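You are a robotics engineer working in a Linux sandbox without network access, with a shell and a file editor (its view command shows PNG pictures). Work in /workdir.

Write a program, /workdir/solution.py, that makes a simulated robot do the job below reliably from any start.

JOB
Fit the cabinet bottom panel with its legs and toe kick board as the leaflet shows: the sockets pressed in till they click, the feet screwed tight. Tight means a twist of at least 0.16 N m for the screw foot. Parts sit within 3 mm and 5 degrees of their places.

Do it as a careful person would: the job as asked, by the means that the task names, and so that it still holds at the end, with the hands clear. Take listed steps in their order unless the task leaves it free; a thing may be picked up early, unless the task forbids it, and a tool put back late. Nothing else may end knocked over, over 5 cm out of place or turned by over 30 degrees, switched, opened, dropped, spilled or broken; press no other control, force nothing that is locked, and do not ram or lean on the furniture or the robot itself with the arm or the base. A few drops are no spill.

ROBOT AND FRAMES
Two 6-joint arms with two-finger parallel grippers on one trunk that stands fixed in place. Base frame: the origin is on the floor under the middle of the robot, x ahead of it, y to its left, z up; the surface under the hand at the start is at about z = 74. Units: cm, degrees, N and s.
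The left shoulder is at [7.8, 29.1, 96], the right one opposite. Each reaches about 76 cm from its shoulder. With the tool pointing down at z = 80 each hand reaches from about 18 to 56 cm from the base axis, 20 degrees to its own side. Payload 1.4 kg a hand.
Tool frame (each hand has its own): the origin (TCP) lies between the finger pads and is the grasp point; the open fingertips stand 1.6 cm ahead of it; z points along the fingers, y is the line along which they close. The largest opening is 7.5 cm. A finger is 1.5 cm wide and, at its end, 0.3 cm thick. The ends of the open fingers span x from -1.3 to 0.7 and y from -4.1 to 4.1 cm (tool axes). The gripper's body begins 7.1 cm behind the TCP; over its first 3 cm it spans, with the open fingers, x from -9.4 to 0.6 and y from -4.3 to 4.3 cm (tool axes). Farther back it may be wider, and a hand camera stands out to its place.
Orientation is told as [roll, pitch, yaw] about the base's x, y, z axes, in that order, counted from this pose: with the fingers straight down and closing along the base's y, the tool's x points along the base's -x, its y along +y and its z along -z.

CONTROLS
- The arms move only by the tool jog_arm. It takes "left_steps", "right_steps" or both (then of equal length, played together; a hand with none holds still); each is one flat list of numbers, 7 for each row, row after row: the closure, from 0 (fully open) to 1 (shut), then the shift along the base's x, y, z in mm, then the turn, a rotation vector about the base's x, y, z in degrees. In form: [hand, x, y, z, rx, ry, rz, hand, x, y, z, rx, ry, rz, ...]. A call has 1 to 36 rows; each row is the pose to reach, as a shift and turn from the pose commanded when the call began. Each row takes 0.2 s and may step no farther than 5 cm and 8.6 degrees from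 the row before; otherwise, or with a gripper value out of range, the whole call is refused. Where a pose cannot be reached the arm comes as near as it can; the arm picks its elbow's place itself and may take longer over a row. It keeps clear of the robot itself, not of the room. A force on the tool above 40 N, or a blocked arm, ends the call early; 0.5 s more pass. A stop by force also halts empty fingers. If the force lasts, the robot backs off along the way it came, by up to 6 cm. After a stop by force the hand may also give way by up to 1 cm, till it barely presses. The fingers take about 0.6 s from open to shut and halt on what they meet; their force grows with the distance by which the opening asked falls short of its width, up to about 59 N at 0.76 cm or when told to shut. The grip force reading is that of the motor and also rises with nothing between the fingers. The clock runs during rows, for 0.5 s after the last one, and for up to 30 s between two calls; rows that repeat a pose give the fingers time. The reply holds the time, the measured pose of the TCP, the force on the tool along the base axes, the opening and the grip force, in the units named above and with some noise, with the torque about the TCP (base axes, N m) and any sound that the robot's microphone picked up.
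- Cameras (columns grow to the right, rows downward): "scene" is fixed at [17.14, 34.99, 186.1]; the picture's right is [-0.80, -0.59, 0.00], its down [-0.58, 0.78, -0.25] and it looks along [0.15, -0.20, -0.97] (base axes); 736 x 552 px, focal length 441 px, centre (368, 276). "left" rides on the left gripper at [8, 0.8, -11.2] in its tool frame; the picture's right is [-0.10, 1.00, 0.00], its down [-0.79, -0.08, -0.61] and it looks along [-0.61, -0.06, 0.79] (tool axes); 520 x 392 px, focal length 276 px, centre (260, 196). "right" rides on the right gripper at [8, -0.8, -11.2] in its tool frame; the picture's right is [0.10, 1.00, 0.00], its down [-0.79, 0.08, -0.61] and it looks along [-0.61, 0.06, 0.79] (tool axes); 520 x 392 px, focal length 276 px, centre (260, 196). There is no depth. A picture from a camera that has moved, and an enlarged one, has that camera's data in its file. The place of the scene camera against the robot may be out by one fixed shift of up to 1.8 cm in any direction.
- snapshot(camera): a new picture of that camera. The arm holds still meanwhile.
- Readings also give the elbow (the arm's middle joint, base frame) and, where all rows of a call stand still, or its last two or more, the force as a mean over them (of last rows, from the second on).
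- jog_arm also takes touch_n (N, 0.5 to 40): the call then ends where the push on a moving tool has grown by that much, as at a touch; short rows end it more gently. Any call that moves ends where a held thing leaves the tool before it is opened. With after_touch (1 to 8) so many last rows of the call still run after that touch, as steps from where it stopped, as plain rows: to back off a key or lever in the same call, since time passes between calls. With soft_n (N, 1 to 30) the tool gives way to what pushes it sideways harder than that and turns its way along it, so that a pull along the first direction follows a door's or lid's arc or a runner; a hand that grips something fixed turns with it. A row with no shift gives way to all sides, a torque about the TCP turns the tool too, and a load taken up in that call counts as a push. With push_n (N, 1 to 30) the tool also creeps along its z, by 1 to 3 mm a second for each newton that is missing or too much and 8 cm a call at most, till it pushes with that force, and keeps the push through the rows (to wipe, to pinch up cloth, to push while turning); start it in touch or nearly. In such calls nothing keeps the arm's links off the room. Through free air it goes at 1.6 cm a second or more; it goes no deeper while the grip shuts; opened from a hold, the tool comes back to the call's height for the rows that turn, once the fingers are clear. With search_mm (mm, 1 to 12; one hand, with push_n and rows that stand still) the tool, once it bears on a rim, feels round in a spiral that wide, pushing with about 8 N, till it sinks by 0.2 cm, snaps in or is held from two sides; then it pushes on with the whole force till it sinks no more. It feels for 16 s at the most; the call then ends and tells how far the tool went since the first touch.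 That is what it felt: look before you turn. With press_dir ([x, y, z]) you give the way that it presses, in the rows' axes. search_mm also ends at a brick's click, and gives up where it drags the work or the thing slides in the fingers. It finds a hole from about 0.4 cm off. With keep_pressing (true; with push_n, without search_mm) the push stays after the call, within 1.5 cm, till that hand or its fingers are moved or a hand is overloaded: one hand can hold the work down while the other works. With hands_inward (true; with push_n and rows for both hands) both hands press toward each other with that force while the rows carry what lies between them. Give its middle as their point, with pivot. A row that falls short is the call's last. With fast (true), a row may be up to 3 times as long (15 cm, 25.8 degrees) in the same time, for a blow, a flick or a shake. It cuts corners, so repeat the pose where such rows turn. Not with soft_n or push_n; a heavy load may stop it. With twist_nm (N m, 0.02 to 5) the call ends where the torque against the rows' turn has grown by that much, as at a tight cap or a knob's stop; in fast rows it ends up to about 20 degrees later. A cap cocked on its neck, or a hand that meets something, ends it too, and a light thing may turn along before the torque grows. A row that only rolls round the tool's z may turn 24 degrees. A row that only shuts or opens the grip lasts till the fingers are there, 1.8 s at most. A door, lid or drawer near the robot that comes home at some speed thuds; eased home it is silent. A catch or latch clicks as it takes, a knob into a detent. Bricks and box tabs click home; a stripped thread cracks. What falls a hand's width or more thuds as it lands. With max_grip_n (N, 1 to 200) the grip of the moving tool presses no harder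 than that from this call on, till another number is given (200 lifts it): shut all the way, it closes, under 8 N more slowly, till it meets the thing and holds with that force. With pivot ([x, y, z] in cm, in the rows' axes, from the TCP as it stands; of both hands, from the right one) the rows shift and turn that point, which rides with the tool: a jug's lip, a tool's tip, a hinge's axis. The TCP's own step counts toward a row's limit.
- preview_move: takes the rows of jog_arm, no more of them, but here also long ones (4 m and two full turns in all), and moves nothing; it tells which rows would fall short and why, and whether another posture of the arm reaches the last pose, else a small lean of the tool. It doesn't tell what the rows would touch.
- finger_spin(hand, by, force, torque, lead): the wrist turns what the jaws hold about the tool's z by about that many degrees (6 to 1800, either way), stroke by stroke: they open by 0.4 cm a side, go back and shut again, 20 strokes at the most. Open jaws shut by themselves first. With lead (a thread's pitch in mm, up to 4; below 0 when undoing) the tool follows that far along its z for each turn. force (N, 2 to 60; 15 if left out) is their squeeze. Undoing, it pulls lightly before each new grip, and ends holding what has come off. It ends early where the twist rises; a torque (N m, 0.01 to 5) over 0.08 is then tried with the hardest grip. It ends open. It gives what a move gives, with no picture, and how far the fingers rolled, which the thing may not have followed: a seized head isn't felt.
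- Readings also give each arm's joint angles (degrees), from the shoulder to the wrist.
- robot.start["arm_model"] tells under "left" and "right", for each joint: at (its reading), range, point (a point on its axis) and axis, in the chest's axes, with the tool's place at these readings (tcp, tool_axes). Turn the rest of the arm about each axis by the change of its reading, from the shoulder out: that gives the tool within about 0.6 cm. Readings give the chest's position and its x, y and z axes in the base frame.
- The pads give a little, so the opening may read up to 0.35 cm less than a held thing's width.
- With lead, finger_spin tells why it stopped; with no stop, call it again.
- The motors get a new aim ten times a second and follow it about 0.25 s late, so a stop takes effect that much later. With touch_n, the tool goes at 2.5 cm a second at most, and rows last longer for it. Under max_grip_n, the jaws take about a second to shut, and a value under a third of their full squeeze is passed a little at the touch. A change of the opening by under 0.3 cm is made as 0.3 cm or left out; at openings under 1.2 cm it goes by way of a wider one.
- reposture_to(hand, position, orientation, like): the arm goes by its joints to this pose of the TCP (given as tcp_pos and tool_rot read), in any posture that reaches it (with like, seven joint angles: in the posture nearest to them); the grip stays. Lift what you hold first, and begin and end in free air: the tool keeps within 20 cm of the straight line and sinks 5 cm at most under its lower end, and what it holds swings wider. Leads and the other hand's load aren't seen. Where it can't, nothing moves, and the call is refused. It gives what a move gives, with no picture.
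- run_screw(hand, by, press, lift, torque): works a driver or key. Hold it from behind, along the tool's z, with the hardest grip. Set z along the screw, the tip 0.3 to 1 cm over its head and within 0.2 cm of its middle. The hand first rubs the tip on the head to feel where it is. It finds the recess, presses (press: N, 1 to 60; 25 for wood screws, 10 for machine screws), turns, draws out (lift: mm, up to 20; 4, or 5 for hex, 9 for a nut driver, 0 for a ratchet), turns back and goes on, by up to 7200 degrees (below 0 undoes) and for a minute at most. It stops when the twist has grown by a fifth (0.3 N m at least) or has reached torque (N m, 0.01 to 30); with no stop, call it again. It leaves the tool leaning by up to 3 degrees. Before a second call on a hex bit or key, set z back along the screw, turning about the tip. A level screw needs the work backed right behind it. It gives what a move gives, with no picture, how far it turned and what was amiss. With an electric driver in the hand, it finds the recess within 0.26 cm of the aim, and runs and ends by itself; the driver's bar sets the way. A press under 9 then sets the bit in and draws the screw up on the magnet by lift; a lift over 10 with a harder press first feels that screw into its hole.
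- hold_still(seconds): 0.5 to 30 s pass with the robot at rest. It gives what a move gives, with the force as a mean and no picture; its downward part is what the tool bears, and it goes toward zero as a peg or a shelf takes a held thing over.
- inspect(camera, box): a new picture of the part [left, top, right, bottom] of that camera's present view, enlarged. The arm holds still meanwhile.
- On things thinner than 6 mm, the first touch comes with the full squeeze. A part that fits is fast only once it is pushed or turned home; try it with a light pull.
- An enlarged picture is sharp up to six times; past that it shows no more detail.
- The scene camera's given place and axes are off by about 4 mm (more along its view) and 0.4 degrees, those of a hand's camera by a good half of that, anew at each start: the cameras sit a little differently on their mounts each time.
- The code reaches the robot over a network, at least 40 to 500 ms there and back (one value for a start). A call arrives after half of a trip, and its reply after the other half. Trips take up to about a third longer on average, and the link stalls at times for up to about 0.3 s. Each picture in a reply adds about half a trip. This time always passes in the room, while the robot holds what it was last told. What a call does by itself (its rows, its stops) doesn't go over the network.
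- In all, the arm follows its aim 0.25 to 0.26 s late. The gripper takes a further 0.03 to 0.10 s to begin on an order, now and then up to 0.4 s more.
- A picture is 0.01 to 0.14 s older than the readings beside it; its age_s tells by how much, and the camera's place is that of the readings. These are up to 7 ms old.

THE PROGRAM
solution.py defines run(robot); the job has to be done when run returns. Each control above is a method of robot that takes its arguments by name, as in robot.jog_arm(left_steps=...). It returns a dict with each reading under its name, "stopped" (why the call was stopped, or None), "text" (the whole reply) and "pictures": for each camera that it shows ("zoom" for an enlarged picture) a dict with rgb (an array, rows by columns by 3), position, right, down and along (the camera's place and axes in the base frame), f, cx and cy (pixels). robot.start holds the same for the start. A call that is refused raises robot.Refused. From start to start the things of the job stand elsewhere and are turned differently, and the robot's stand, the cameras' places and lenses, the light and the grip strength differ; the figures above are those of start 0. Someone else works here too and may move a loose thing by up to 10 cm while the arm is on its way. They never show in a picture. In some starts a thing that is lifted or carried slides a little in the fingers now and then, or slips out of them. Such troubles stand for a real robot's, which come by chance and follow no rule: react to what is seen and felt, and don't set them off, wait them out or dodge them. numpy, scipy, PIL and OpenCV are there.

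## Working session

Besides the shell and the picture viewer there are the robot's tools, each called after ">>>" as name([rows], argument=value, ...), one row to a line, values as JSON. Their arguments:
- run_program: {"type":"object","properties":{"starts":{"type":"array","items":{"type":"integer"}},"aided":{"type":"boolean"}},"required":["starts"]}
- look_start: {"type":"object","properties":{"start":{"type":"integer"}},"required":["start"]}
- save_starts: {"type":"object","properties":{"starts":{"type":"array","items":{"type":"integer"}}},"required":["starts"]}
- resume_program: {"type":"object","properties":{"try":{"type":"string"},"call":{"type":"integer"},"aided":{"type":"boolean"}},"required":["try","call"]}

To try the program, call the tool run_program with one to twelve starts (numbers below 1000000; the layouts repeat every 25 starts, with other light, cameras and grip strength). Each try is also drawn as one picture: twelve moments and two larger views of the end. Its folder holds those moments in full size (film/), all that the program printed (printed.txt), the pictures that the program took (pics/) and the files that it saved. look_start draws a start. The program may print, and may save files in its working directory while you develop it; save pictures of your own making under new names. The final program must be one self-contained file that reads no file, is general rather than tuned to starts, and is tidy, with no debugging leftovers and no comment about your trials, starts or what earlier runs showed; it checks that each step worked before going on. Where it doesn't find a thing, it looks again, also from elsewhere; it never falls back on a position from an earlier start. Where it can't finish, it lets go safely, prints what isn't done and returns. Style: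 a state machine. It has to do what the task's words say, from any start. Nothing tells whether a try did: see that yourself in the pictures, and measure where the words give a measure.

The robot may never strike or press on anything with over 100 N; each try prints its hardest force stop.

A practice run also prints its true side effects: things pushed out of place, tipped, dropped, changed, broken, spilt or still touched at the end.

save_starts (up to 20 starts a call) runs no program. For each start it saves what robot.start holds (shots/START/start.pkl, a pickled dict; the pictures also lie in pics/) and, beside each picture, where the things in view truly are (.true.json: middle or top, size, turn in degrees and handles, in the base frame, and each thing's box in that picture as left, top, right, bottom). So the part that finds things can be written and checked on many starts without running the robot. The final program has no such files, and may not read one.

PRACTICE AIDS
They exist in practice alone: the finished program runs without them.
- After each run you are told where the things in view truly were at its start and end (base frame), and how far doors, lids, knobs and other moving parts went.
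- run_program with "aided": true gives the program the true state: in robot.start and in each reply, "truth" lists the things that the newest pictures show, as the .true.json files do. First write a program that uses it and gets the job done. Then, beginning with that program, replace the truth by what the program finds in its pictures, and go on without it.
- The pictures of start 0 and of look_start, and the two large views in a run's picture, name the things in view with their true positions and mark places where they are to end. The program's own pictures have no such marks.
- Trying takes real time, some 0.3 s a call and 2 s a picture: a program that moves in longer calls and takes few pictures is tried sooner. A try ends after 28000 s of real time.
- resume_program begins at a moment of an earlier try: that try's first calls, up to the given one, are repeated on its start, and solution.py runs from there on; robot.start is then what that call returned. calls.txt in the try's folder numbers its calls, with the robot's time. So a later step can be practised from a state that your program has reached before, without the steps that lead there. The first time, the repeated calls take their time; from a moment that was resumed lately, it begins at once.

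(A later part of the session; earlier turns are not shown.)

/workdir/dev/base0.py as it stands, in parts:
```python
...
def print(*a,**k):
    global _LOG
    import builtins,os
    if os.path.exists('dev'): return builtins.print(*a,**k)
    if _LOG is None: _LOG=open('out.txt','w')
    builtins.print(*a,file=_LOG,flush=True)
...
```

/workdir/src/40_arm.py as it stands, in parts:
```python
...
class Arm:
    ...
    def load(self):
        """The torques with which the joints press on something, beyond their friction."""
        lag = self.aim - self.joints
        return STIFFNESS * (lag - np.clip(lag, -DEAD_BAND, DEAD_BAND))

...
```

>>> run_program(starts=[0,1,2,4,6,12,13,14], aided=true)

```text
start 0: the program ran to its end; ended at 756 s after 383 calls; force stops 0; side effects: none; picture: runs/025_start0/film.png
truly, at the start (base frame, cm): plinth leg middle [61.2, -25.3, 75.5], turned -103.0 degrees; plinth leg middle [44.9, -40.9, 77.8], turned -90.0 degrees; plinth leg middle [49.2, -25.9, 77.8], turned 164.0 degrees; plinth leg middle [58.3, -17.6, 77.8], turned -141.0 degrees; kick clip middle [25.0, 14.8, 74.8], turned 0.0 degrees; kick clip middle [29.9, 39.4, 74.8], turned 22.0 degrees; toe kick board middle [41.9, -31.5, 79.4], turned 2.0 degrees; leg socket middle [60.9, 40.9, 75.8], turned 59.0 degrees; screw foot middle [22.8, -8.8, 75.6], turned 156.0 degrees; leg socket middle [39.5, 54.9, 75.8], turned -149.0 degrees; screw foot middle [23.4, -17.0, 75.6], turned 172.0 degrees; leg socket middle [60.1, 50.1, 75.8], turned -74.0 degrees; screw foot middle [57.4, 13.9, 75.6], turned 21.0 degrees; leg socket middle [50.0, 32.7, 76.6], turned -90.0 degrees; screw foot middle [36.1, -20.2, 75.8], turned -90.0 degrees; cabinet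 bottom panel middle [39.9, 10.0, 74.9], turned -90.0 degrees
truly, at the end (base frame, cm): plinth leg middle [61.2, -25.3, 75.5], turned -103.0 degrees; plinth leg middle [35.2, -0.9, 80.6], turned 2.0 degrees; plinth leg middle [49.2, -25.9, 77.8], turned 164.0 degrees; plinth leg middle [34.6, 20.1, 80.6], turned -89.0 degrees; kick clip middle [34.0, -0.9, 79.2], turned -89.0 degrees; kick clip middle [33.3, 20.1, 79.2], turned -90.0 degrees; toe kick board middle [30.3, 9.5, 80.6], turned -88.0 degrees; leg socket middle [60.9, 40.9, 75.8], turned 59.0 degrees; screw foot middle [22.8, -8.8, 75.6], turned 156.0 degrees; leg socket middle [35.2, -0.9, 76.6], turned 92.0 degrees; screw foot middle [23.4, -17.0, 75.6], turned 172.0 degrees; leg socket middle [60.1, 50.1, 75.8], turned -74.0 degrees; screw foot middle [34.6, 20.1, 85.7], turned 21.0 degrees; leg socket middle [34.6, 20.1, 76.6], turned -88.0 degrees; screw foot middle [35.2, -0.9, 85.7], turned -68.0 degrees
stopped early

start 1: the program ran to its end; ended at 600 s after 329 calls; force stops 0; side effects: none; picture: runs/025_start1/film.png
truly, at the start (base frame, cm): plinth leg middle [28.5, -19.3, 77.8], turned -179.0 degrees; plinth leg middle [66.7, -11.4, 77.8], turned -33.0 degrees; plinth leg middle [68.7, -26.5, 77.8], turned 138.0 degrees; plinth leg middle [64.3, -1.4, 77.8], turned 92.0 degrees; kick clip middle [36.6, 26.0, 74.8], turned 129.0 degrees; kick clip middle [56.1, 44.5, 74.8], turned -174.0 degrees; toe kick board middle [48.0, -37.5, 79.4], turned -15.0 degrees; leg socket middle [64.7, 37.1, 75.8], turned 55.0 degrees; screw foot middle [28.7, -4.3, 75.6], turned 25.0 degrees; leg socket middle [32.4, 34.4, 75.8], turned -25.0 degrees; screw foot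 middle [28.7, 3.1, 75.6], turned -178.0 degrees; leg socket middle [43.1, 43.7, 75.8], turned -96.0 degrees; screw foot middle [41.1, -17.2, 75.8], turned -90.0 degrees; leg socket middle [53.6, 26.0, 76.6], turned -91.0 degrees; screw foot middle [41.1, -25.2, 75.8], turned -90.0 degrees; leg holder middle [45.0, -21.2, 74.9], turned -90.0 degrees
truly, at the end (base frame, cm): plinth leg middle [40.0, 15.5, 80.6], turned 180.0 degrees; plinth leg middle [66.7, -11.4, 77.8], turned -33.0 degrees; plinth leg middle [39.9, -5.5, 80.6], turned 180.0 degrees; plinth leg middle [64.3, -1.4, 77.8], turned 92.0 degrees; kick clip middle [38.6, -5.5, 79.2], turned -90.0 degrees; kick clip middle [38.7, 15.5, 79.2], turned -89.0 degrees; toe kick board middle [35.2, 5.0, 80.6], turned -90.0 degrees; leg socket middle [64.7, 37.1, 75.8], turned 55.0 degrees; screw foot middle [39.9, -5.5, 85.7], turned -125.0 degrees; leg socket middle [40.0, 15.6, 76.6], turned -90.0 degrees; screw foot middle [40.0, 15.5, 85.7], turned 178.0 degrees; leg socket middle [43.1, 43.7, 75.8], turned -96.0 degrees; screw foot middle [41.1, -17.2, 75.8], turned -90.0 degrees; leg socket middle [39.9, -5.5, 76.6], turned -90.0 degrees; screw foot middle [41.1, -25.2, 75.8], turned -90.0 degrees
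stopped early

start 2: the program ran to its end; ended at 621 s after 377 calls; force stops 0; side effects: none; picture: runs/025_start2/film.png
truly, at the start (base frame, cm): plinth leg middle [66.1, 8.5, 77.8], turned -127.0 degrees; plinth leg middle [67.1, -2.1, 77.8], turned -43.0 degrees; plinth leg middle [68.2, -18.0, 77.8], turned 53.0 degrees; plinth leg middle [70.0, -25.9, 75.5], turned -95.0 degrees; kick clip middle [40.4, 53.8, 74.8], turned -107.0 degrees; kick clip middle [38.0, 40.4, 74.8], turned 179.0 degrees; toe kick board middle [55.5, -30.6, 79.4], turned 2.0 degrees; leg socket middle [52.3, 39.3, 76.6], turned -86.0 degrees; screw foot middle [33.1, -4.7, 75.6], turned -110.0 degrees; leg socket middle [52.8, 30.7, 76.6], turned -86.0 degrees; screw foot middle [37.0, -21.0, 75.8], turned -94.0 degrees; leg socket middle [36.7, 31.2, 75.8], turned 84.0 degrees; screw foot middle [33.4, -13.3, 75.7], turned -114.0 degrees; leg socket middle [59.3, 50.1, 75.8], turned -12.0 degrees; screw foot middle [44.8, -21.5, 75.8], turned -94.0 degrees; leg holder middle [48.9, -17.7, 74.9], turned -94.0 degrees
truly, at the end (base frame, cm): plinth leg middle [45.0, -0.4, 80.6], turned -90.0 degrees; plinth leg middle [44.9, 20.5, 80.6], turned -90.0 degrees; plinth leg middle [68.2, -18.0, 77.8], turned 53.0 degrees; plinth leg middle [70.0, -25.9, 75.5], turned -95.0 degrees; kick clip middle [43.8, 0.1, 79.2], turned -117.0 degrees; kick clip middle [43.7, 20.5, 79.2], turned -91.0 degrees; toe kick board middle [40.3, 10.0, 80.6], turned -90.0 degrees; leg socket middle [45.0, -0.5, 76.6], turned -90.0 degrees; screw foot middle [44.9, 20.5, 85.7], turned -108.0 degrees; leg socket middle [45.0, 20.5, 76.6], turned -90.0 degrees; screw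 foot middle [37.0, -21.0, 75.8], turned -94.0 degrees; leg socket middle [36.0, 30.9, 75.7], turned 86.0 degrees; screw foot middle [45.0, -0.4, 85.7], turned -143.0 degrees; leg socket middle [59.3, 50.1, 75.8], turned -12.0 degrees; screw foot middle [44.8, -21.5, 75.8], turned -94.0 degrees
stopped early

start 4: the program ran to its end; ended at 800 s after 414 calls; force stops 0; side effects: none; picture: runs/025_start4/film.png
truly, at the start (base frame, cm): plinth leg middle [55.9, 8.9, 77.8], turned 35.0 degrees; plinth leg middle [57.6, 15.2, 77.8], turned -169.0 degrees; plinth leg middle [56.6, 2.6, 77.8], turned -109.0 degrees; plinth leg middle [22.6, 12.5, 77.8], turned 62.0 degrees; kick clip middle [30.3, 53.0, 74.8], turned -49.0 degrees; kick clip middle [33.1, 44.1, 74.8], turned -135.0 degrees; toe kick board middle [38.7, -24.8, 79.4], turned 5.0 degrees; leg socket middle [23.8, 37.1, 75.8], turned -114.0 degrees; screw foot middle [29.9, -4.9, 75.8], turned -89.0 degrees; leg socket middle [58.8, 63.1, 75.8], turned -79.0 degrees; screw foot middle [23.1, -10.6, 75.6], turned 96.0 degrees; leg socket middle [36.6, 65.5, 75.8], turned -95.0 degrees; screw foot middle [58.3, -11.6, 75.6], turned -7.0 degrees; leg socket middle [56.8, 28.7, 75.8], turned -75.0 degrees; screw foot middle [37.9, -12.7, 75.8], turned -89.0 degrees; cabinet bottom panel middle [39.9, 20.0, 74.9], turned -90.0 degrees
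truly, at the end (base frame, cm): plinth leg middle [55.9, 8.9, 77.8], turned 35.0 degrees; plinth leg middle [35.0, 9.4, 80.6], turned -180.0 degrees; plinth leg middle [56.6, 2.6, 77.8], turned -109.0 degrees; plinth leg middle [35.0, 30.4, 80.6], turned 90.0 degrees; kick clip middle [34.1, 29.6, 79.2], turned -53.0 degrees; kick clip middle [34.1, 8.6, 79.2], turned -52.0 degrees; toe kick board middle [30.4, 20.0, 80.6], turned -90.0 degrees; leg socket middle [35.1, 9.4, 76.6], turned -90.0 degrees; screw foot middle [29.9, -4.9, 75.8], turned -89.0 degrees; leg socket middle [58.8, 63.1, 75.8], turned -79.0 degrees; screw foot middle [35.0, 30.4, 85.7], turned 124.0 degrees; leg socket middle [35.0, 30.4, 76.6], turned -90.0 degrees; screw foot middle [35.0, 9.4, 85.7], turned -4.0 degrees; leg socket middle [56.8, 28.7, 75.8], turned -75.0 degrees; screw foot middle [37.9, -12.7, 75.8], turned -89.0 degrees
stopped early

start 6: the program ran to its end; ended at 802 s after 417 calls; force stops 0; side effects: lg kick is still touched; picture: runs/025_start6/film.png
truly, at the start (base frame, cm): plinth leg middle [66.0, 11.6, 77.8], turned -117.0 degrees; plinth leg middle [53.9, -15.2, 78.0], turned -90.0 degrees; plinth leg middle [68.7, 1.8, 77.8], turned -23.0 degrees; plinth leg middle [70.0, -11.1, 77.8], turned -80.0 degrees; kick clip middle [51.4, 56.6, 74.8], turned 87.0 degrees; kick clip middle [33.6, 25.1, 74.8], turned -143.0 degrees; toe kick board middle [53.5, -39.7, 78.8], turned -169.0 degrees; leg socket middle [75.5, 41.2, 75.8], turned -117.0 degrees; screw foot middle [38.3, -7.2, 75.8], turned -90.0 degrees; leg socket middle [51.6, 37.5, 76.6], turned -92.0 degrees; screw foot middle [32.6, -17.1, 75.6], turned -27.0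 degrees; leg socket middle [36.0, 34.7, 75.8], turned -101.0 degrees; screw foot middle [46.1, -7.2, 75.8], turned -90.0 degrees; leg socket middle [42.2, 45.5, 75.8], turned 156.0 degrees; screw foot middle [64.5, -26.8, 75.6], turned -73.0 degrees; socket holder middle [55.8, 41.6, 74.9], turned -92.0 degrees
truly, at the end (base frame, cm): plinth leg middle [66.0, 11.6, 77.8], turned -117.0 degrees; plinth leg middle [44.9, 4.6, 80.6], turned 0.0 degrees; plinth leg middle [45.0, 25.6, 80.6], turned 0.0 degrees; plinth leg middle [70.0, -11.1, 77.8], turned -80.0 degrees; kick clip middle [43.7, 4.6, 79.2], turned -90.0 degrees; kick clip middle [43.9, 25.8, 79.2], turned -103.0 degrees; toe kick board middle [39.5, 12.5, 86.0], turned -90.0 degrees; leg socket middle [75.5, 41.2, 75.8], turned -117.0 degrees; screw foot middle [45.0, 25.6, 85.7], turned -87.0 degrees; leg socket middle [45.0, 25.6, 76.6], turned -90.0 degrees; screw foot middle [44.9, 4.6, 85.7], turned -31.0 degrees; screw foot middle [46.1, -7.2, 75.8], turned -90.0 degrees; leg socket middle [44.9, 4.6, 76.6], turned 90.0 degrees; screw foot middle [64.5, -26.8, 75.6], turned -73.0 degrees; cabinet bottom panel middle [49.6, 15.0, 74.9], turned -90.0 degrees; leg holder middle [50.0, -11.2, 74.9], turned -90.0 degrees
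stopped early

start 12: the program ran to its end; ended at 762 s after 419 calls; force stops 0; side effects: none; picture: runs/025_start12/film.png
truly, at the start (base frame, cm): plinth leg middle [37.7, -30.7, 77.8], turned 177.0 degrees; plinth leg middle [61.1, 9.4, 77.8], turned -14.0 degrees; plinth leg middle [62.6, 3.9, 77.8], turned 18.0 degrees; plinth leg middle [44.5, -15.8, 75.5], turned 106.0 degrees; kick clip middle [37.2, 59.7, 74.8], turned -173.0 degrees; kick clip middle [61.6, 29.7, 74.8], turned 116.0 degrees; toe kick board middle [45.0, -20.5, 79.4], turned 0.0 degrees; leg socket middle [47.0, 51.3, 76.6], turned -90.0 degrees; screw foot middle [28.8, 0.4, 75.6], turned 20.0 degrees; leg socket middle [66.0, 58.3, 75.8], turned 131.0 degrees; screw foot middle [33.3, -10.2, 75.8], turned -90.0 degrees; leg socket middle [38.8, 42.8, 75.8], turned 6.0 degrees; screw foot middle [41.1, -2.2, 75.8], turned -90.0 degrees; leg socket middle [55.0, 42.7, 76.6], turned -90.0 degrees; screw foot middle [64.2, -11.6, 75.6], turned -62.0 degrees; leg holder middle [45.0, -6.2, 74.9], turned -90.0 degrees
truly, at the end (base frame, cm): plinth leg middle [39.7, 9.5, 80.6], turned 179.0 degrees; plinth leg middle [39.9, 30.5, 80.6], turned -1.0 degrees; plinth leg middle [62.6, 3.9, 77.8], turned 18.0 degrees; plinth leg middle [44.5, -15.8, 75.5], turned 106.0 degrees; kick clip middle [38.6, 10.0, 79.2], turned -113.0 degrees; kick clip middle [38.7, 30.5, 79.2], turned -91.0 degrees; toe kick board middle [35.1, 20.0, 80.6], turned -91.0 degrees; leg socket middle [39.7, 9.5, 76.6], turned 89.0 degrees; screw foot middle [39.9, 30.5, 85.7], turned 47.0 degrees; leg socket middle [66.0, 58.3, 75.8], turned 131.0 degrees; screw foot middle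 [39.7, 9.5, 85.7], turned -94.0 degrees; leg socket middle [40.0, 30.5, 76.6], turned -91.0 degrees; screw foot middle [41.1, -2.2, 75.8], turned -90.0 degrees; leg socket middle [55.0, 42.7, 76.6], turned -90.0 degrees; screw foot middle [64.2, -11.6, 75.6], turned -62.0 degrees
stopped early

start 13: the program ran to its end; ended at 858 s after 383 calls; force stops 0; side effects: none; picture: runs/025_start13/film.png
truly, at the start (base frame, cm): plinth leg middle [27.6, 14.2, 77.8], turned 150.0 degrees; plinth leg middle [64.1, 4.9, 77.8], turned 55.0 degrees; plinth leg middle [63.1, 26.9, 77.8], turned -152.0 degrees; plinth leg middle [62.5, 11.3, 77.8], turned -123.0 degrees; kick clip middle [35.4, 61.0, 74.8], turned 92.0 degrees; kick clip middle [37.0, 50.4, 74.8], turned 105.0 degrees; toe kick board middle [48.3, -16.6, 79.4], turned 17.0 degrees; leg socket middle [68.2, 56.0, 75.8], turned 56.0 degrees; screw foot middle [33.3, 2.8, 75.8], turned -90.0 degrees; leg socket middle [62.5, 41.2, 75.8], turned -97.0 degrees; screw foot middle [28.3, -8.4, 75.6], turned 130.0 degrees; leg socket middle [55.0, 56.3, 76.6], turned -90.0 degrees; screw foot middle [48.9, -5.1, 75.8], turned 159.0 degrees; leg socket middle [25.8, 62.0, 75.8], turned 124.0 degrees; screw foot middle [41.1, -5.2, 75.8], turned -90.0 degrees; leg holder middle [45.0, -1.2, 74.9], turned -90.0 degrees
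truly, at the end (base frame, cm): plinth leg middle [40.1, 35.5, 80.6], turned 179.0 degrees; plinth leg middle [64.1, 4.9, 77.8], turned 55.0 degrees; plinth leg middle [39.8, 14.5, 80.6], turned 179.0 degrees; plinth leg middle [62.5, 11.3, 77.8], turned -123.0 degrees; kick clip middle [39.1, 36.1, 79.2], turned -126.0 degrees; kick clip middle [38.7, 14.2, 79.2], turned -73.0 degrees; toe kick board middle [28.0, 25.4, 75.6], turned -90.0 degrees; leg socket middle [68.2, 56.0, 75.8], turned 56.0 degrees; screw foot middle [40.0, 35.5, 85.7], turned -94.0 degrees; leg socket middle [62.5, 41.2, 75.8], turned -97.0 degrees; screw foot middle [39.8, 14.5, 85.7], turned 157.0 degrees; leg socket middle [39.8, 14.5, 76.6], turned -91.0 degrees; screw foot middle [48.9, -5.1, 75.8], turned 159.0 degrees; leg socket middle [40.1, 35.5, 76.6], turned 89.0 degrees; screw foot middle [41.1, -5.2, 75.8], turned -90.0 degrees; board holder middle [48.5, -17.4, 75.2], turned -163.0 degrees
stopped early

start 14: the program ran to its end; ended at 804 s after 476 calls; force stops 0; side effects: none; picture: runs/025_start14/film.png
truly, at the start (base frame, cm): plinth leg middle [24.3, 21.7, 77.8], turned 101.0 degrees; plinth leg middle [59.0, -12.3, 77.8], turned 135.0 degrees; plinth leg middle [57.4, 12.5, 77.8], turned 74.0 degrees; plinth leg middle [54.0, -15.6, 75.5], turned -101.0 degrees; kick clip middle [29.9, 55.0, 74.8], turned -22.0 degrees; kick clip middle [39.7, 63.1, 74.8], turned 163.0 degrees; toe kick board middle [48.9, -21.7, 79.4], turned 1.0 degrees; leg socket middle [57.6, 33.9, 75.8], turned -16.0 degrees; screw foot middle [21.8, -0.5, 75.6], turned 44.0 degrees; leg socket middle [29.0, 41.0, 75.8], turned -41.0 degrees; screw foot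 middle [28.3, -10.2, 75.8], turned -90.0 degrees; leg socket middle [67.8, 47.8, 75.8], turned 10.0 degrees; screw foot middle [36.1, -2.2, 75.8], turned -90.0 degrees; leg socket middle [50.0, 42.7, 76.6], turned -90.0 degrees; screw foot middle [36.1, -10.2, 75.8], turned -90.0 degrees; socket holder middle [46.0, 47.0, 74.9], turned -90.0 degrees
truly, at the end (base frame, cm): plinth leg middle [34.7, 30.6, 80.9], turned 90.0 degrees; plinth leg middle [59.0, -12.3, 77.8], turned 135.0 degrees; plinth leg middle [34.9, 9.5, 80.7], turned 90.0 degrees; plinth leg middle [54.0, -15.6, 75.5], turned -101.0 degrees; kick clip middle [33.6, 30.6, 79.7], turned -91.0 degrees; kick clip middle [33.8, 9.4, 79.3], turned -84.0 degrees; toe kick board middle [29.2, 20.2, 80.5], turned -91.0 degrees; leg socket middle [57.6, 33.9, 75.8], turned -16.0 degrees; screw foot middle [21.8, -0.5, 75.6], turned 44.0 degrees; leg socket middle [35.1, 9.6, 76.6], turned -90.0 degrees; screw foot middle [34.5, 9.6, 85.7], turned -32.0 degrees; leg socket middle [67.8, 47.8, 75.8], turned 10.0 degrees; screw foot middle [34.0, 30.6, 85.9], turned -80.0 degrees; leg socket middle [35.1, 30.5, 76.6], turned -90.0 degrees; screw foot middle [36.1, -10.2, 75.8], turned -90.0 degrees; cabinet bottom panel middle [39.8, 20.0, 74.9], turned -90.0 degrees
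stopped early
```

```bash
cd /workdir && cat dev/seg.sh && python dev/log.py 025 | cut -c1-900
```

```text
#!/bin/bash
# seg.sh RUN FROM TO [grep -v pattern]
awk -v a=$2 -v b=$3 '/^\[[0-9]+ [0-9]+\]/{n=substr($1,2)+0} n>=a && n<=b' /workdir/runs/$1/out.txt | grep -v "${4:-cand\|  W }" | sed 's/  */ /g; s/\[ /[/g; s/ \]/]/g; s/; the commanded pose.*//' | cut -c1-${W:-170}
025_start0 t=756  SURVEY@30 | soL@49 0.37+ | soL@67 0.43+ | leR@85 T | leR@90 -0.02+ | leR@107 T | leR@110 T | leR@113 -0.09+ | clL@129 4.94+ | clR@150 [155 the fingers missed the clip] SURVEY@158 | clR@164 4.82+ | foL@186 1.24+ | foR@205 1.16+ | boR>@224 | boR>@226 put0.57 | boL@240 slid@247 0.91- 0.85+ 0.86+ 0.90- 0.44+ | boL@319 | boR@331 | boL@347 | boR@359 | boL@371
025_start1 t=599  SURVEY@30 | soL@49 0.35+ | soL@67 0.25+ | leL@85 T | leL@88 0.04+ | leR@104 T | leR@108 0.25+ | clL@125 4.51+ | clL@146 3.83+ v0.34 v0.52 | foL@168 SURVEY@170 | foL@172 slid@178 1.23+ | foR@190 1.22+ | boR>@211 | boR>@213 | boR@227 0.16+ | boL@255 | boL@269 | boL@281 | boL@293 | boL@305 | boL@317
025_start12 t=762  SURVEY@29 | soL@48 0.46+ | soL@65 [69 the fingers missed the socket] SURVEY@72 | soL@76 0.46+ | clL>@95 | leL@109 T | leL@112 0.56+ | leR@129 T | leR@133 -0.06+ | clL@149 4.61+ v0.50 | clL@170 4.94+ | foL@191 slid@201 1.16+ | foL@209 1.25+ | boR>@227 | boR>@230 put0.35 | boL@244 slid@253 0.52- slid@263 -0.11+ | boL@280 1.18- -0.08+ | boL@314 -0.02+ | boL@340 0.84+ | boL@372 slid@379 0.81+ | boL@405
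025_start13 t=857  SURVEY@29 | soL@50 0.26+ | soL@70 0.29+ | leL@88 T | leL@91 0.09+ | leL@107 T | leL@110 0.22+ | clL@126 4.72+ | clL@147 4.56+ v0.45 | foL@170 1.22+ | foL@188 1.23+ | boR>@206 | boR>@210 put0.50 | boL@224 slid@233 1.97- 0.07- -0.25- 0.94- 0.04- 0.94- 0.34+ SURVEY@306 {'board': 1} SURVEY@345 {'board': 1}
025_start14 t=804  [31 the right camera does not find the panel] [63 the right camera does not find the panel] [95 the right camera does not find the panel] [128 the right camera does not find the panel] SURVEY@160 | soL@179 0.34+ | soL@197 0.40+ | leL@215 T | leL@218 0.24+ | leL@234 T | leL@237 0.09+ | clL@253 slid@263 4.82+ | clL@277 4.45+ v0.56 | foL@299 1.24+ | foL@317 1.23+ | boR>@335 | boR>@339 put0.34 | boL@353 slid@362 slid@365 0.68- 0.88+ SURVEY@393 | boL@405 SURVEY@407 | boL@409 SURVEY@411 | boL@413 SURVEY@415 | boL@417 SURVEY@419 | boL@421 SURVEY@423 {'board': 1} SURVEY@462 | boL@466 SURVEY@468 | boL@474 SURVEY@476
025_start2 t=621  SURVEY@30 | soL@49 0.32+ | soL@67 [71 the fingers missed the socket] SURVEY@74 | soL@78 0.32+ | leR>@96 | leL@111 T | leL@115 -0.10+ | leL@131 T | leL@134 -0.11+ | clL@150 4.54+ | clL@174 4.20+ v0.58 | foL@195 1.20+ | foL@213 1.22+ | boR>@231 | boR>@234 put0.35 | boL@248 0.85+ | boL@276 | boL@278 | boL@280 | boL@282 -0.01+ | boL@305 -0.01+ | boL@329 | boL@341 | boL@353 | boL@365
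025_start4 t=800  SURVEY@30 | soL@49 0.31+ | soL@67 [71 the fingers missed the socket] SURVEY@74 | soL@78 0.42+ | leL@96 T | leL@99 1.37- 1.35- 0.73+ | leL@130 T | leL@133 0.13+ | clL@149 6.03- 6.08- 6.09- 6.04- 6.05- 4.93+ slid@198 | clL@202 4.96+ | foL@225 1.22+ | foR@243 1.21+ | boR>@262 | boR>@264 put0.57 | boR@278 slid@285 slid@287 -0.11- -0.11- -0.06- -0.03- 0.40- -0.11- -0.11+ | boL@354 | boL@366 | boL@378 | boL@390 | boL@402
025_start6 t=802  SURVEY@29 | soL@48 0.33+ | soL@66 0.34+ | leL>@84 slid@90 | leL@98 T | leL@101 -0.06+ | leR@117 T | leR@121 slid@127 slid@129 1.58- 1.55- 1.51- 1.55- 1.54- 1.56- [175 the leg does not go in] replan | leL@184 T | leL@188 0.02+ | clL@204 4.53+ | clL@224 slid@230 5.17+ 5.20+ slid@260 4.25+ v0.53 | foL@273 slid@281 1.55- 1.19+ | foL@299 1.24+ | boR@317 | boR@321 slid@329 slid@332 -0.34- slid@343 slid@346 -0.99- slid@351 slid@354 slid@357 -0.09- slid@364 slid@367 slid@370 -0.16- slid@375 slid@379 slid@382 slid@385 -0.97- slid@390 slid@393 slid@396 -0.30- slid@404 slid@407 slid@410 -0.53-
```

```bash
cd /workdir && W=260 dev/seg.sh 025_start1 208 282 | head -120
```

```text
[208 402] press 1.22 0 -> [0.21 -0.09 1.26 -0.21 -0.13 0.09] F -0.0 4.65
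[210 405] == VERIFY ('foot', 3)
[211 405] panel [-0.1 0.11 0.03 -0.14 -0.07 0.24] 1.00 0.36 0.72
[211 405] verify 0.84 1.00 [38.67 -4.9 85.7] TRUE [39.9, -5.5, 85.7] yaw -124.0 tilt 0 panel [44.7, 5.0] -90.0
[211 405] == CHOOSE ('foot', 3)
[211 405] == SCREW ('foot', 3)
[211 405] == CHOOSE ('board', 2)
[211 405] move board [46.71 -38.4 79.01] lean 1 False right (1.2, (-1.0, -1.0), 8.4, 0) tilt 7 cost 4.4 False [27.91 -26.87 74.]
[211 405] == MEASURE_BOARD ('board', 2)
[213 409] measure [-0.24 0.38 0.36 0.14 -0.11 -0.01] 0.90 1.00 0.83 [46.46 -38.03 79.37] TRUE [48.0, -37.5, 79.4] yaw -15.0 tilt 0
[213 409] facing [0.89 -0.17]
[213 409] yaw -14.7
[213 409] == CHOOSE ('board', 2)
[213 409] move board [46.44 -38.06 79.37] lean 0 False right (1.2, (-1.0, -1.0), 8.4, 0) tilt 8 cost 4.4 False [27.91 -26.87 74.]
[213 409] == APPROACH ('board', 2)
[215 413] seen [-0. 0.06 0. -0.35 0.09 0.24] 0.81 0.64 0.75 TRUE [48.0, -37.5, 79.4] yaw -15.0 tilt 0
[215 413] == GRASP ('board', 2)
[217 417] grasp [0.05 0.01 0.31 0.29 -0.43 -0.09] 1.18 [0.02 -0.04 0.27 0.22 -0.3 -0.1]
[218 418] lifted [-0.13 0. -0.06 0.23 0.44 -0.03] F -0.4
[219 418] inhand [0.04 0.14 0. 0.59 -0.15 0.11] tight 1.00 0.19 0.62 loose 1.00 [0.03 0.02 0.02 -0.11 -0.31 0.04]
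[219 418] == CARRY ('board', 2)
[220 422] arrived [-0.05 0.03 -0.09 0.32 0.18 -0.02] [2] [3.47 0.22 131.7 51.68 99.06 94.59]
[220 422] == SET_DOWN ('board', 2)
[221 422] inhand [0.01 -0. -0. -0. -0. 0.05] tight 1.00 0.18 0.47 loose 0.89 [0.02 0.03 0.12 0.32 -0.19 -0.03]
[223 426] press -0.10 2 -> [-0.13 -0.01 -0.05 -0.27 -0. -0.07] F 2.2 1.18
[224 427] press -0.05 0 -> [-0.17 -0.06 -0.07 -0.37 0.11 -0.09] F -0.0 1.18
[227 430] put 0.70 [27.91 -26.87 78.8] TRUE [29.7, -27.5, 78.8] yaw -90.0 tilt 0
[227 430] == CHOOSE ('board', 2)
[227 430] move board [27.91 -26.87 78.8] lean 0 False right (1.2, (-1.0, -1.0), 8.4, 0) tilt 15 cost 0.2 True [33.29 5.62 75.8]
[227 430] == APPROACH ('board', 2)
[230 436] seen [-0.34 -0.02 -0. -0.01 -0.27 -0.32] 0.89 0.68 0.68 TRUE [29.7, -27.5, 78.8] yaw -90.0 tilt 0
[230 436] == GRASP ('board', 2)
[232 440] grasp [0.03 0.05 -0.03 -0.08 0.07 -0.04] 1.18 [-0.04 0.02 -0.12 -0.08 -0.03 -0.16]
[233 441] lifted [-0.08 -0.03 -0.01 -0.16 0.46 -0.16] F -0.8
[234 441] inhand [0.01 -0. 0. -0.01 -0.15 0.15] tight 0.82 0.18 0.64 loose 0.91 [0.01 -0. 0.17 -0.05 0.06 0.15]
[234 441] == CARRY ('board', 2)
[235 446] arrived [0.11 0.09 0.25 -0.03 -0.08 0.01] [2] [50.19 39.4 72.43 57.91 81.8 -37.4]
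[235 446] == LINE_UP ('board', 2)
[236 446] inhand [-0.01 0. -0. 0.01 0.14 0.01] tight 0.96 0.15 0.65 loose 0.88 [-0.05 0.15 0.19 1.8 0.61 -0.3]
[237 446] panel [0.15 -0.04 -0.02 0.16 0.28 -0.05] 0.88 0.47 0.47
[237 446] board [-0.06 -0.07 -0. -0.02 -0.22 -0.02] 0.83 0.23 0.54 info 13753 [-0.1 0.05 5.25 -0.04 -0.16 0.06] TRUE clip [38.8, -5.5, 79.2] -90.0 clip [38.8, 15.6, 79.2] -91.0 board [35.5, 5.2, 85.8] -90.0 panel [44.7, 5.0, 74.9] -90.0
[237 446] off [-0.1 0.06 2.8 -0.04 -0.16 0.06] TRUE [35.5, 5.2, 85.8] yaw -90.0 tilt 0 panel [44.7, 5.0] -90.0
[239 448] inhand [0.07 0. -0. 0.01 0.01 0.06] tight 0.92 0.15 0.64 loose 0.95 [-0.03 0.06 0.02 0.7 0.61 0.01]
[240 448] panel [-0.01 -0. -0. 0.15 0.26 -0.01] 0.90 0.44 0.53
[240 448] board [-0.08 0. -0. -0.02 -0.01 0.02] 0.90 0.23 0.55 info 13210 [-0.07 0.05 2.62 -0.04 -0.17 0.15] TRUE clip [38.8, -5.5, 79.2] -90.0 clip [38.8, 15.6, 79.2] -91.0 board [35.5, 5.2, 83.2] -90.0 panel [44.7, 5.0, 74.9] -90.0
[240 448] off [-0.07 0.06 0.17 -0.04 -0.17 0.15] TRUE [35.5, 5.2, 83.2] yaw -90.0 tilt 0 panel [44.7, 5.0] -90.0
[240 448] == ENTER ('board', 2)
[240 448] dips [-0.]
[241 452] work -> [0.42 -0.07 1.34 -0.45 0.16 0.22] F 4.0 1.18
[242 453] work -> [0.08 -0.1 1.8 -0.17 0.44 0.07] F -0.9 1.18
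[243 460] work -> [-0.35 -0.55 0.62 -1.27 1.64 -0.11] F 0.8 1.18
[244 461] press 0.45 5 -> [-0.37 -0.61 0.16 -0.08 0.37 0.07] F 2.9 1.18
[244 461] ENTRY board 0 0.16 IN 
[244 461] == PRESS_HOME ('board', 2)
[245 461] panel [-0.03 -0. 0.03 0.12 0.09 0.] 0.90 0.44 0.57
[245 461] board [0.09 -0.02 0. 0.27 0.19 0.19] 0.83 0.22 0.49 info 12044 [-0.26 -0.64 0.07 -0.26 0.56 0.26] TRUE clip [38.6, -5.7, 79.2] -81.0 clip [38.7, 15.3, 79.2] -81.0 board [35.3, 4.5, 80.6] -90.0 panel [44.7, 5.0, 74.9] -90.0
[246 463] press 0.16 0 -> [-0.3 0.02 0.31 0.32 0.14 0.02] F -0.0 1.18
[247 463] panel [0. 0. 0.03 0.13 0.1 0.] 0.92 0.43 0.57
[247 463] board [0.1 -0.13 -0. 0.28 0.07 -0.22] 0.89 0.22 0.49 info 11698 [-0.18 -0.1 0.21 0.15 0.21 -0.21] TRUE clip [38.7, -5.5, 79.2] -88.0 clip [38.9, 15.5, 79.2] -89.0 board [35.4, 5.0, 80.7] -90.0 panel [44.7, 5.0, 74.9] -90.0
[248 465] press 0.16 0 -> [-0.4 0.04 0.23 0.22 0.14 0.01] F 0.3 1.18
[249 465] panel [0. 0. 0.03 0.11 0.09 -0.01] 0.93 0.43 0.58
[249 465] board [0.16 -0.1 0. 0.26 0.3 0.08] 0.77 0.22 0.46 info 12947 [-0.22 -0.06 0.13 0.03 0.44 0.1] TRUE clip [38.7, -5.5, 79.2] -89.0 clip [38.8, 15.5, 79.2] -89.0 board [35.3, 5.0, 80.7] -90.0 panel [44.7, 5.0, 74.9] -90.0
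[250 468] press 0.23 0 -> [-0.48 0.03 0.1 -0.08 0.16 0.2] F -0.0 1.18
[252 471] == VERIFY_BOARD ('board', 2)
[255 476] panel [0. -0. 0.03 0.14 0.09 0.01] 1.00 0.47 0.82
[255 476] board [-0.27 -0.09 -0.01 0.11 0.14 -0.11] 0.79 1.00 0.77 info 9521 [-0.27 -0.09 -0.01 0.11 0.14 -0.12] TRUE clip [38.7, -5.5, 79.2] -89.0 clip [38.8, 15.5, 79.2] -89.0 board [35.3, 5.0, 80.6] -90.0
[255 476] == CHOOSE ('board', 2)
[255 476] move board [33.15 5.49 80.59] lean 0 False left (1.2, (-1.0, -1.0), 8.4, 0) tilt 15 cost 0.2 True [33.41 5.58 75.8]
[255 476] == APPROACH ('board', 2)
[258 482] seen [-0.18 -0.02 0. -0.01 0.9 0.18] 0.92 0.67 0.74 TRUE [35.3, 5.0, 80.6] yaw -90.0 tilt 0 panel [44.7, 5.0] -90.0
[258 482] == GRASP ('board', 2)
[260 486] grasp [0.01 0.08 -0.05 -0.23 -0.12 -0.1] 1.18 [0.06 0.06 -0.04 -0.14 -0.41 -0.12]
[260 486] == PRESS_HOME ('board', 2)
[261 486] panel [0.01 -0. 0. 0.13 0.07 0.01] 1.00 0.39 0.57
[261 486] board [0.07 0.03 -0. 0.29 -0.29 -0.08] 0.83 0.40 0.56 info 22035 [-0.28 -0.07 -0.01 0.26 0.33 -0.15] TRUE clip [38.7, -5.5, 79.2] -89.0 clip [38.7, 15.5, 79.2] -89.0 board [35.3, 5.0, 80.6] -90.0 panel [44.7, 5.0, 74.9] -90.0
[262 488] press -0.02 0 -> [-0.18 0.02 0.09 -0.14 0.07 0.12] F -0.0 1.18
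[263 488] panel [-0. -0. 0.01 0.14 0.07 0.01] 1.00 0.38 0.57
[263 488] board [-0.09 -0.01 -0. 0.25 -0.16 0.2] 0.87 0.40 0.54 info 22158 [-0.28 -0. 0.09 0.12 -0.1 0.3] TRUE clip [38.7, -5.5, 79.2] -89.0 clip [38.8, 15.5, 79.2] -89.0 board [35.3, 5.0, 80.6] -90.0 panel [44.7, 5.0, 74.9] -90.0
[264 490] press 0.09 0 -> [-0.16 0.05 0.03 -0.24 0.07 0.22] F -0.0 1.18
[266 493] == VERIFY_BOARD ('board', 2)
[269 498] panel [-0. 0. 0.03 0.14 0.09 -0.01] 1.00 0.47 0.82
[269 498] board [-0.21 -0.01 -0.01 0.05 0.09 0.08] 0.87 1.00 0.75 info 10055 [-0.21 -0.02 -0.01 0.05 0.09 0.09] TRUE clip [38.7, -5.5, 79.2] -89.0 clip [38.8, 15.5, 79.2] -89.0 board [35.4, 5.0, 80.6] -90.0
[269 498] == CHOOSE ('board', 2)
[269 498] move board [33.2 5.56 80.59] lean 0 False left (1.2, (-1.0, -1.0), 8.4, 0) tilt 15 cost 0.2 True [33.41 5.58 75.8]
[269 498] == APPROACH ('board', 2)
[272 505] seen [-0.24 -0.02 0. -0.01 1.53 0.28] 0.85 0.69 0.73 TRUE [35.4, 5.0, 80.6] yaw -90.0 tilt 0 panel [44.7, 5.0] -90.0
[272 505] == GRASP ('board', 2)
[274 508] grasp [0.12 0.07 0.11 -0.27 -0.22 -0.26] 1.18 [0.09 0.05 0.01 0.03 -0.51 -0.28]
[274 508] == PRESS_HOME ('board', 2)
[275 508] panel [-0. -0. 0.01 0.12 0.06 0.02] 1.00 0.37 0.55
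[275 508] board [0.05 0.03 -0. 0.1 -0.35 0.21] 0.89 0.40 0.52 info 20665 [-0.25 0. -0.01 0.17 0.76 0.28] TRUE clip [38.7, -5.5, 79.2] -89.0 clip [38.8, 15.5, 79.2] -89.0 board [35.4, 5.0, 80.6] -90.0 panel [44.7, 5.0, 74.9] -90.0
[276 510] press -0.04 0 -> [-0.21 -0.02 -0.01 -0.03 0.45 0.1] F 0.1 1.18
[278 514] == VERIFY_BOARD ('board', 2)
[281 519] panel [0. 0. 0.03 0.14 0.09 -0.02] 1.00 0.47 0.82
[281 519] board [-0.21 -0.02 -0.01 0.04 0.09 0.08] 0.85 1.00 0.77 info 9797 [-0.22 -0.02 -0.01 0.04 0.09 0.09] TRUE clip [38.7, -5.5, 79.2] -89.0 clip [38.8, 15.5, 79.2] -89.0 board [35.4, 5.0, 80.6] -90.0
[281 519] == CHOOSE ('board', 2)
[281 519] move board [33.2 5.56 80.59] lean 0 False left (1.2, (-1.0, -1.0), 8.4, 0) tilt 15 cost 0.2 True [33.41 5.58 75.8]
[281 519] == APPROACH ('board', 2)
```

View /workdir/runs/025_start1/film.png

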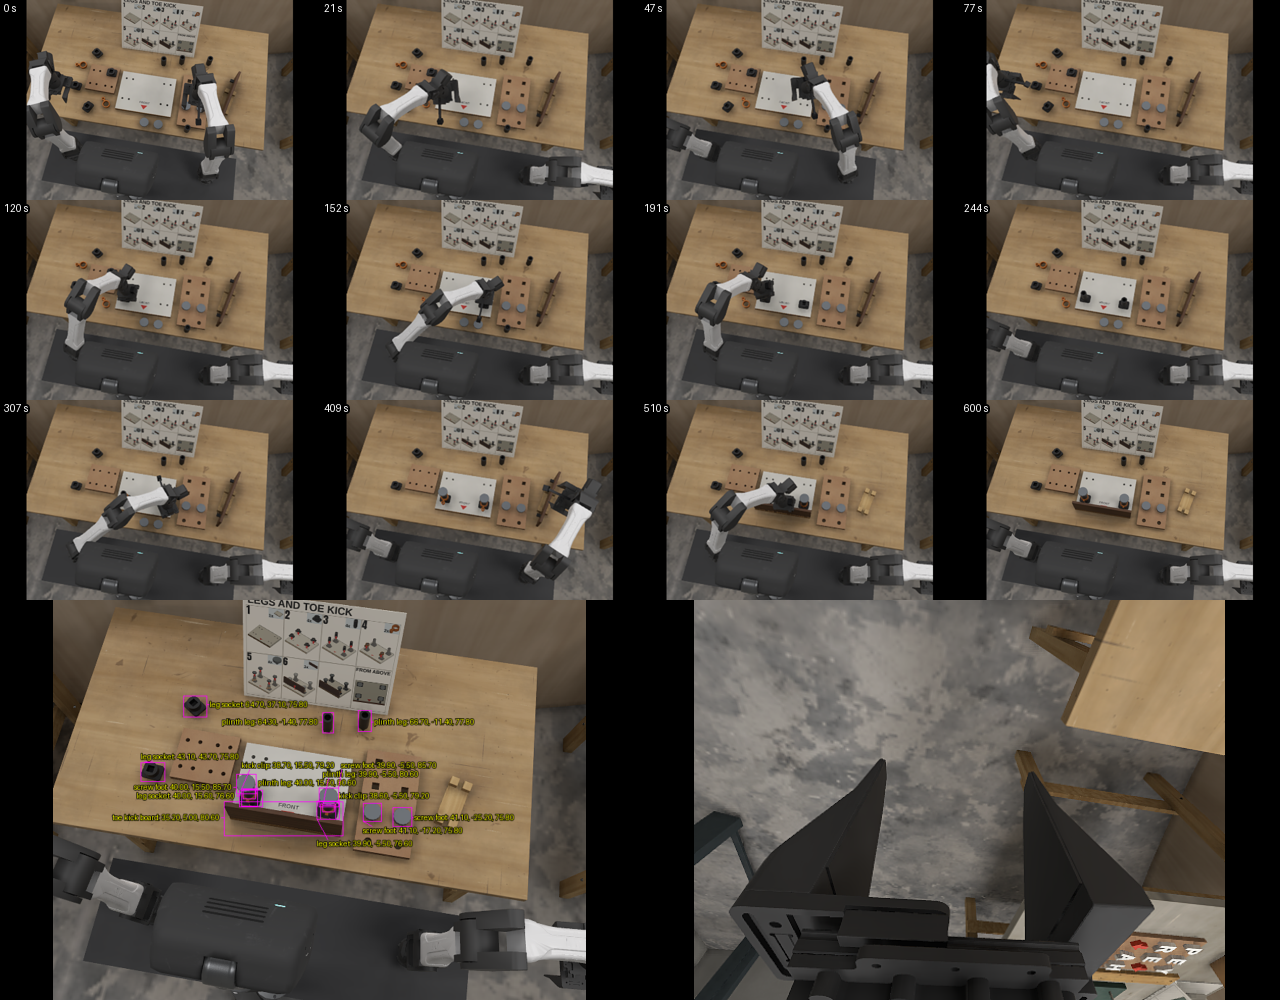

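```bash
cd /workdir && ls runs/025_start1 | grep -v '^k0\|^s0' ; ls runs/025_start1/film; python - <<'E'
import json,glob
f=sorted(glob.glob('shots/1/pics/*scene*.true.json'))[0]
d=json.load(open(f))
for t in (d if isinstance(d,list) else d.get('things',d)):
    if 'board' in t['name'] or 'clip' in t['name'] or 'panel' in t['name']: print(t)
E
```

```text
calls.txt
film
film.png
out.txt
pics
printed.txt
solution.py
00_0s.png
01_21s.png
02_47s.png
03_77s.png
04_120s.png
05_152s.png
06_191s.png
07_244s.png
08_307s.png
09_409s.png
10_510s.png
11_600s.png
{'name': 'kick clip', 'centre': [36.6, 26.0, 74.8], 'size': [4.0, 6.4, 1.6], 'yaw': 129.0, 'tilt': 0, 'foot_top_z': [74.0, 75.6], 'box': [207, 267, 231, 299]}
{'name': 'kick clip', 'centre': [56.1, 44.5, 74.8], 'size': [4.0, 6.4, 1.6], 'yaw': -174.0, 'tilt': 0, 'foot_top_z': [74.0, 75.6], 'box': [135, 169, 168, 190]}
{'name': 'toe kick board', 'centre': [48.0, -37.5, 79.4], 'size': [30.0, 3.3, 9.6], 'yaw': -15.0, 'tilt': 0, 'foot_top_z': [74.6, 84.2], 'box': [539, 196, 593, 320]}
```

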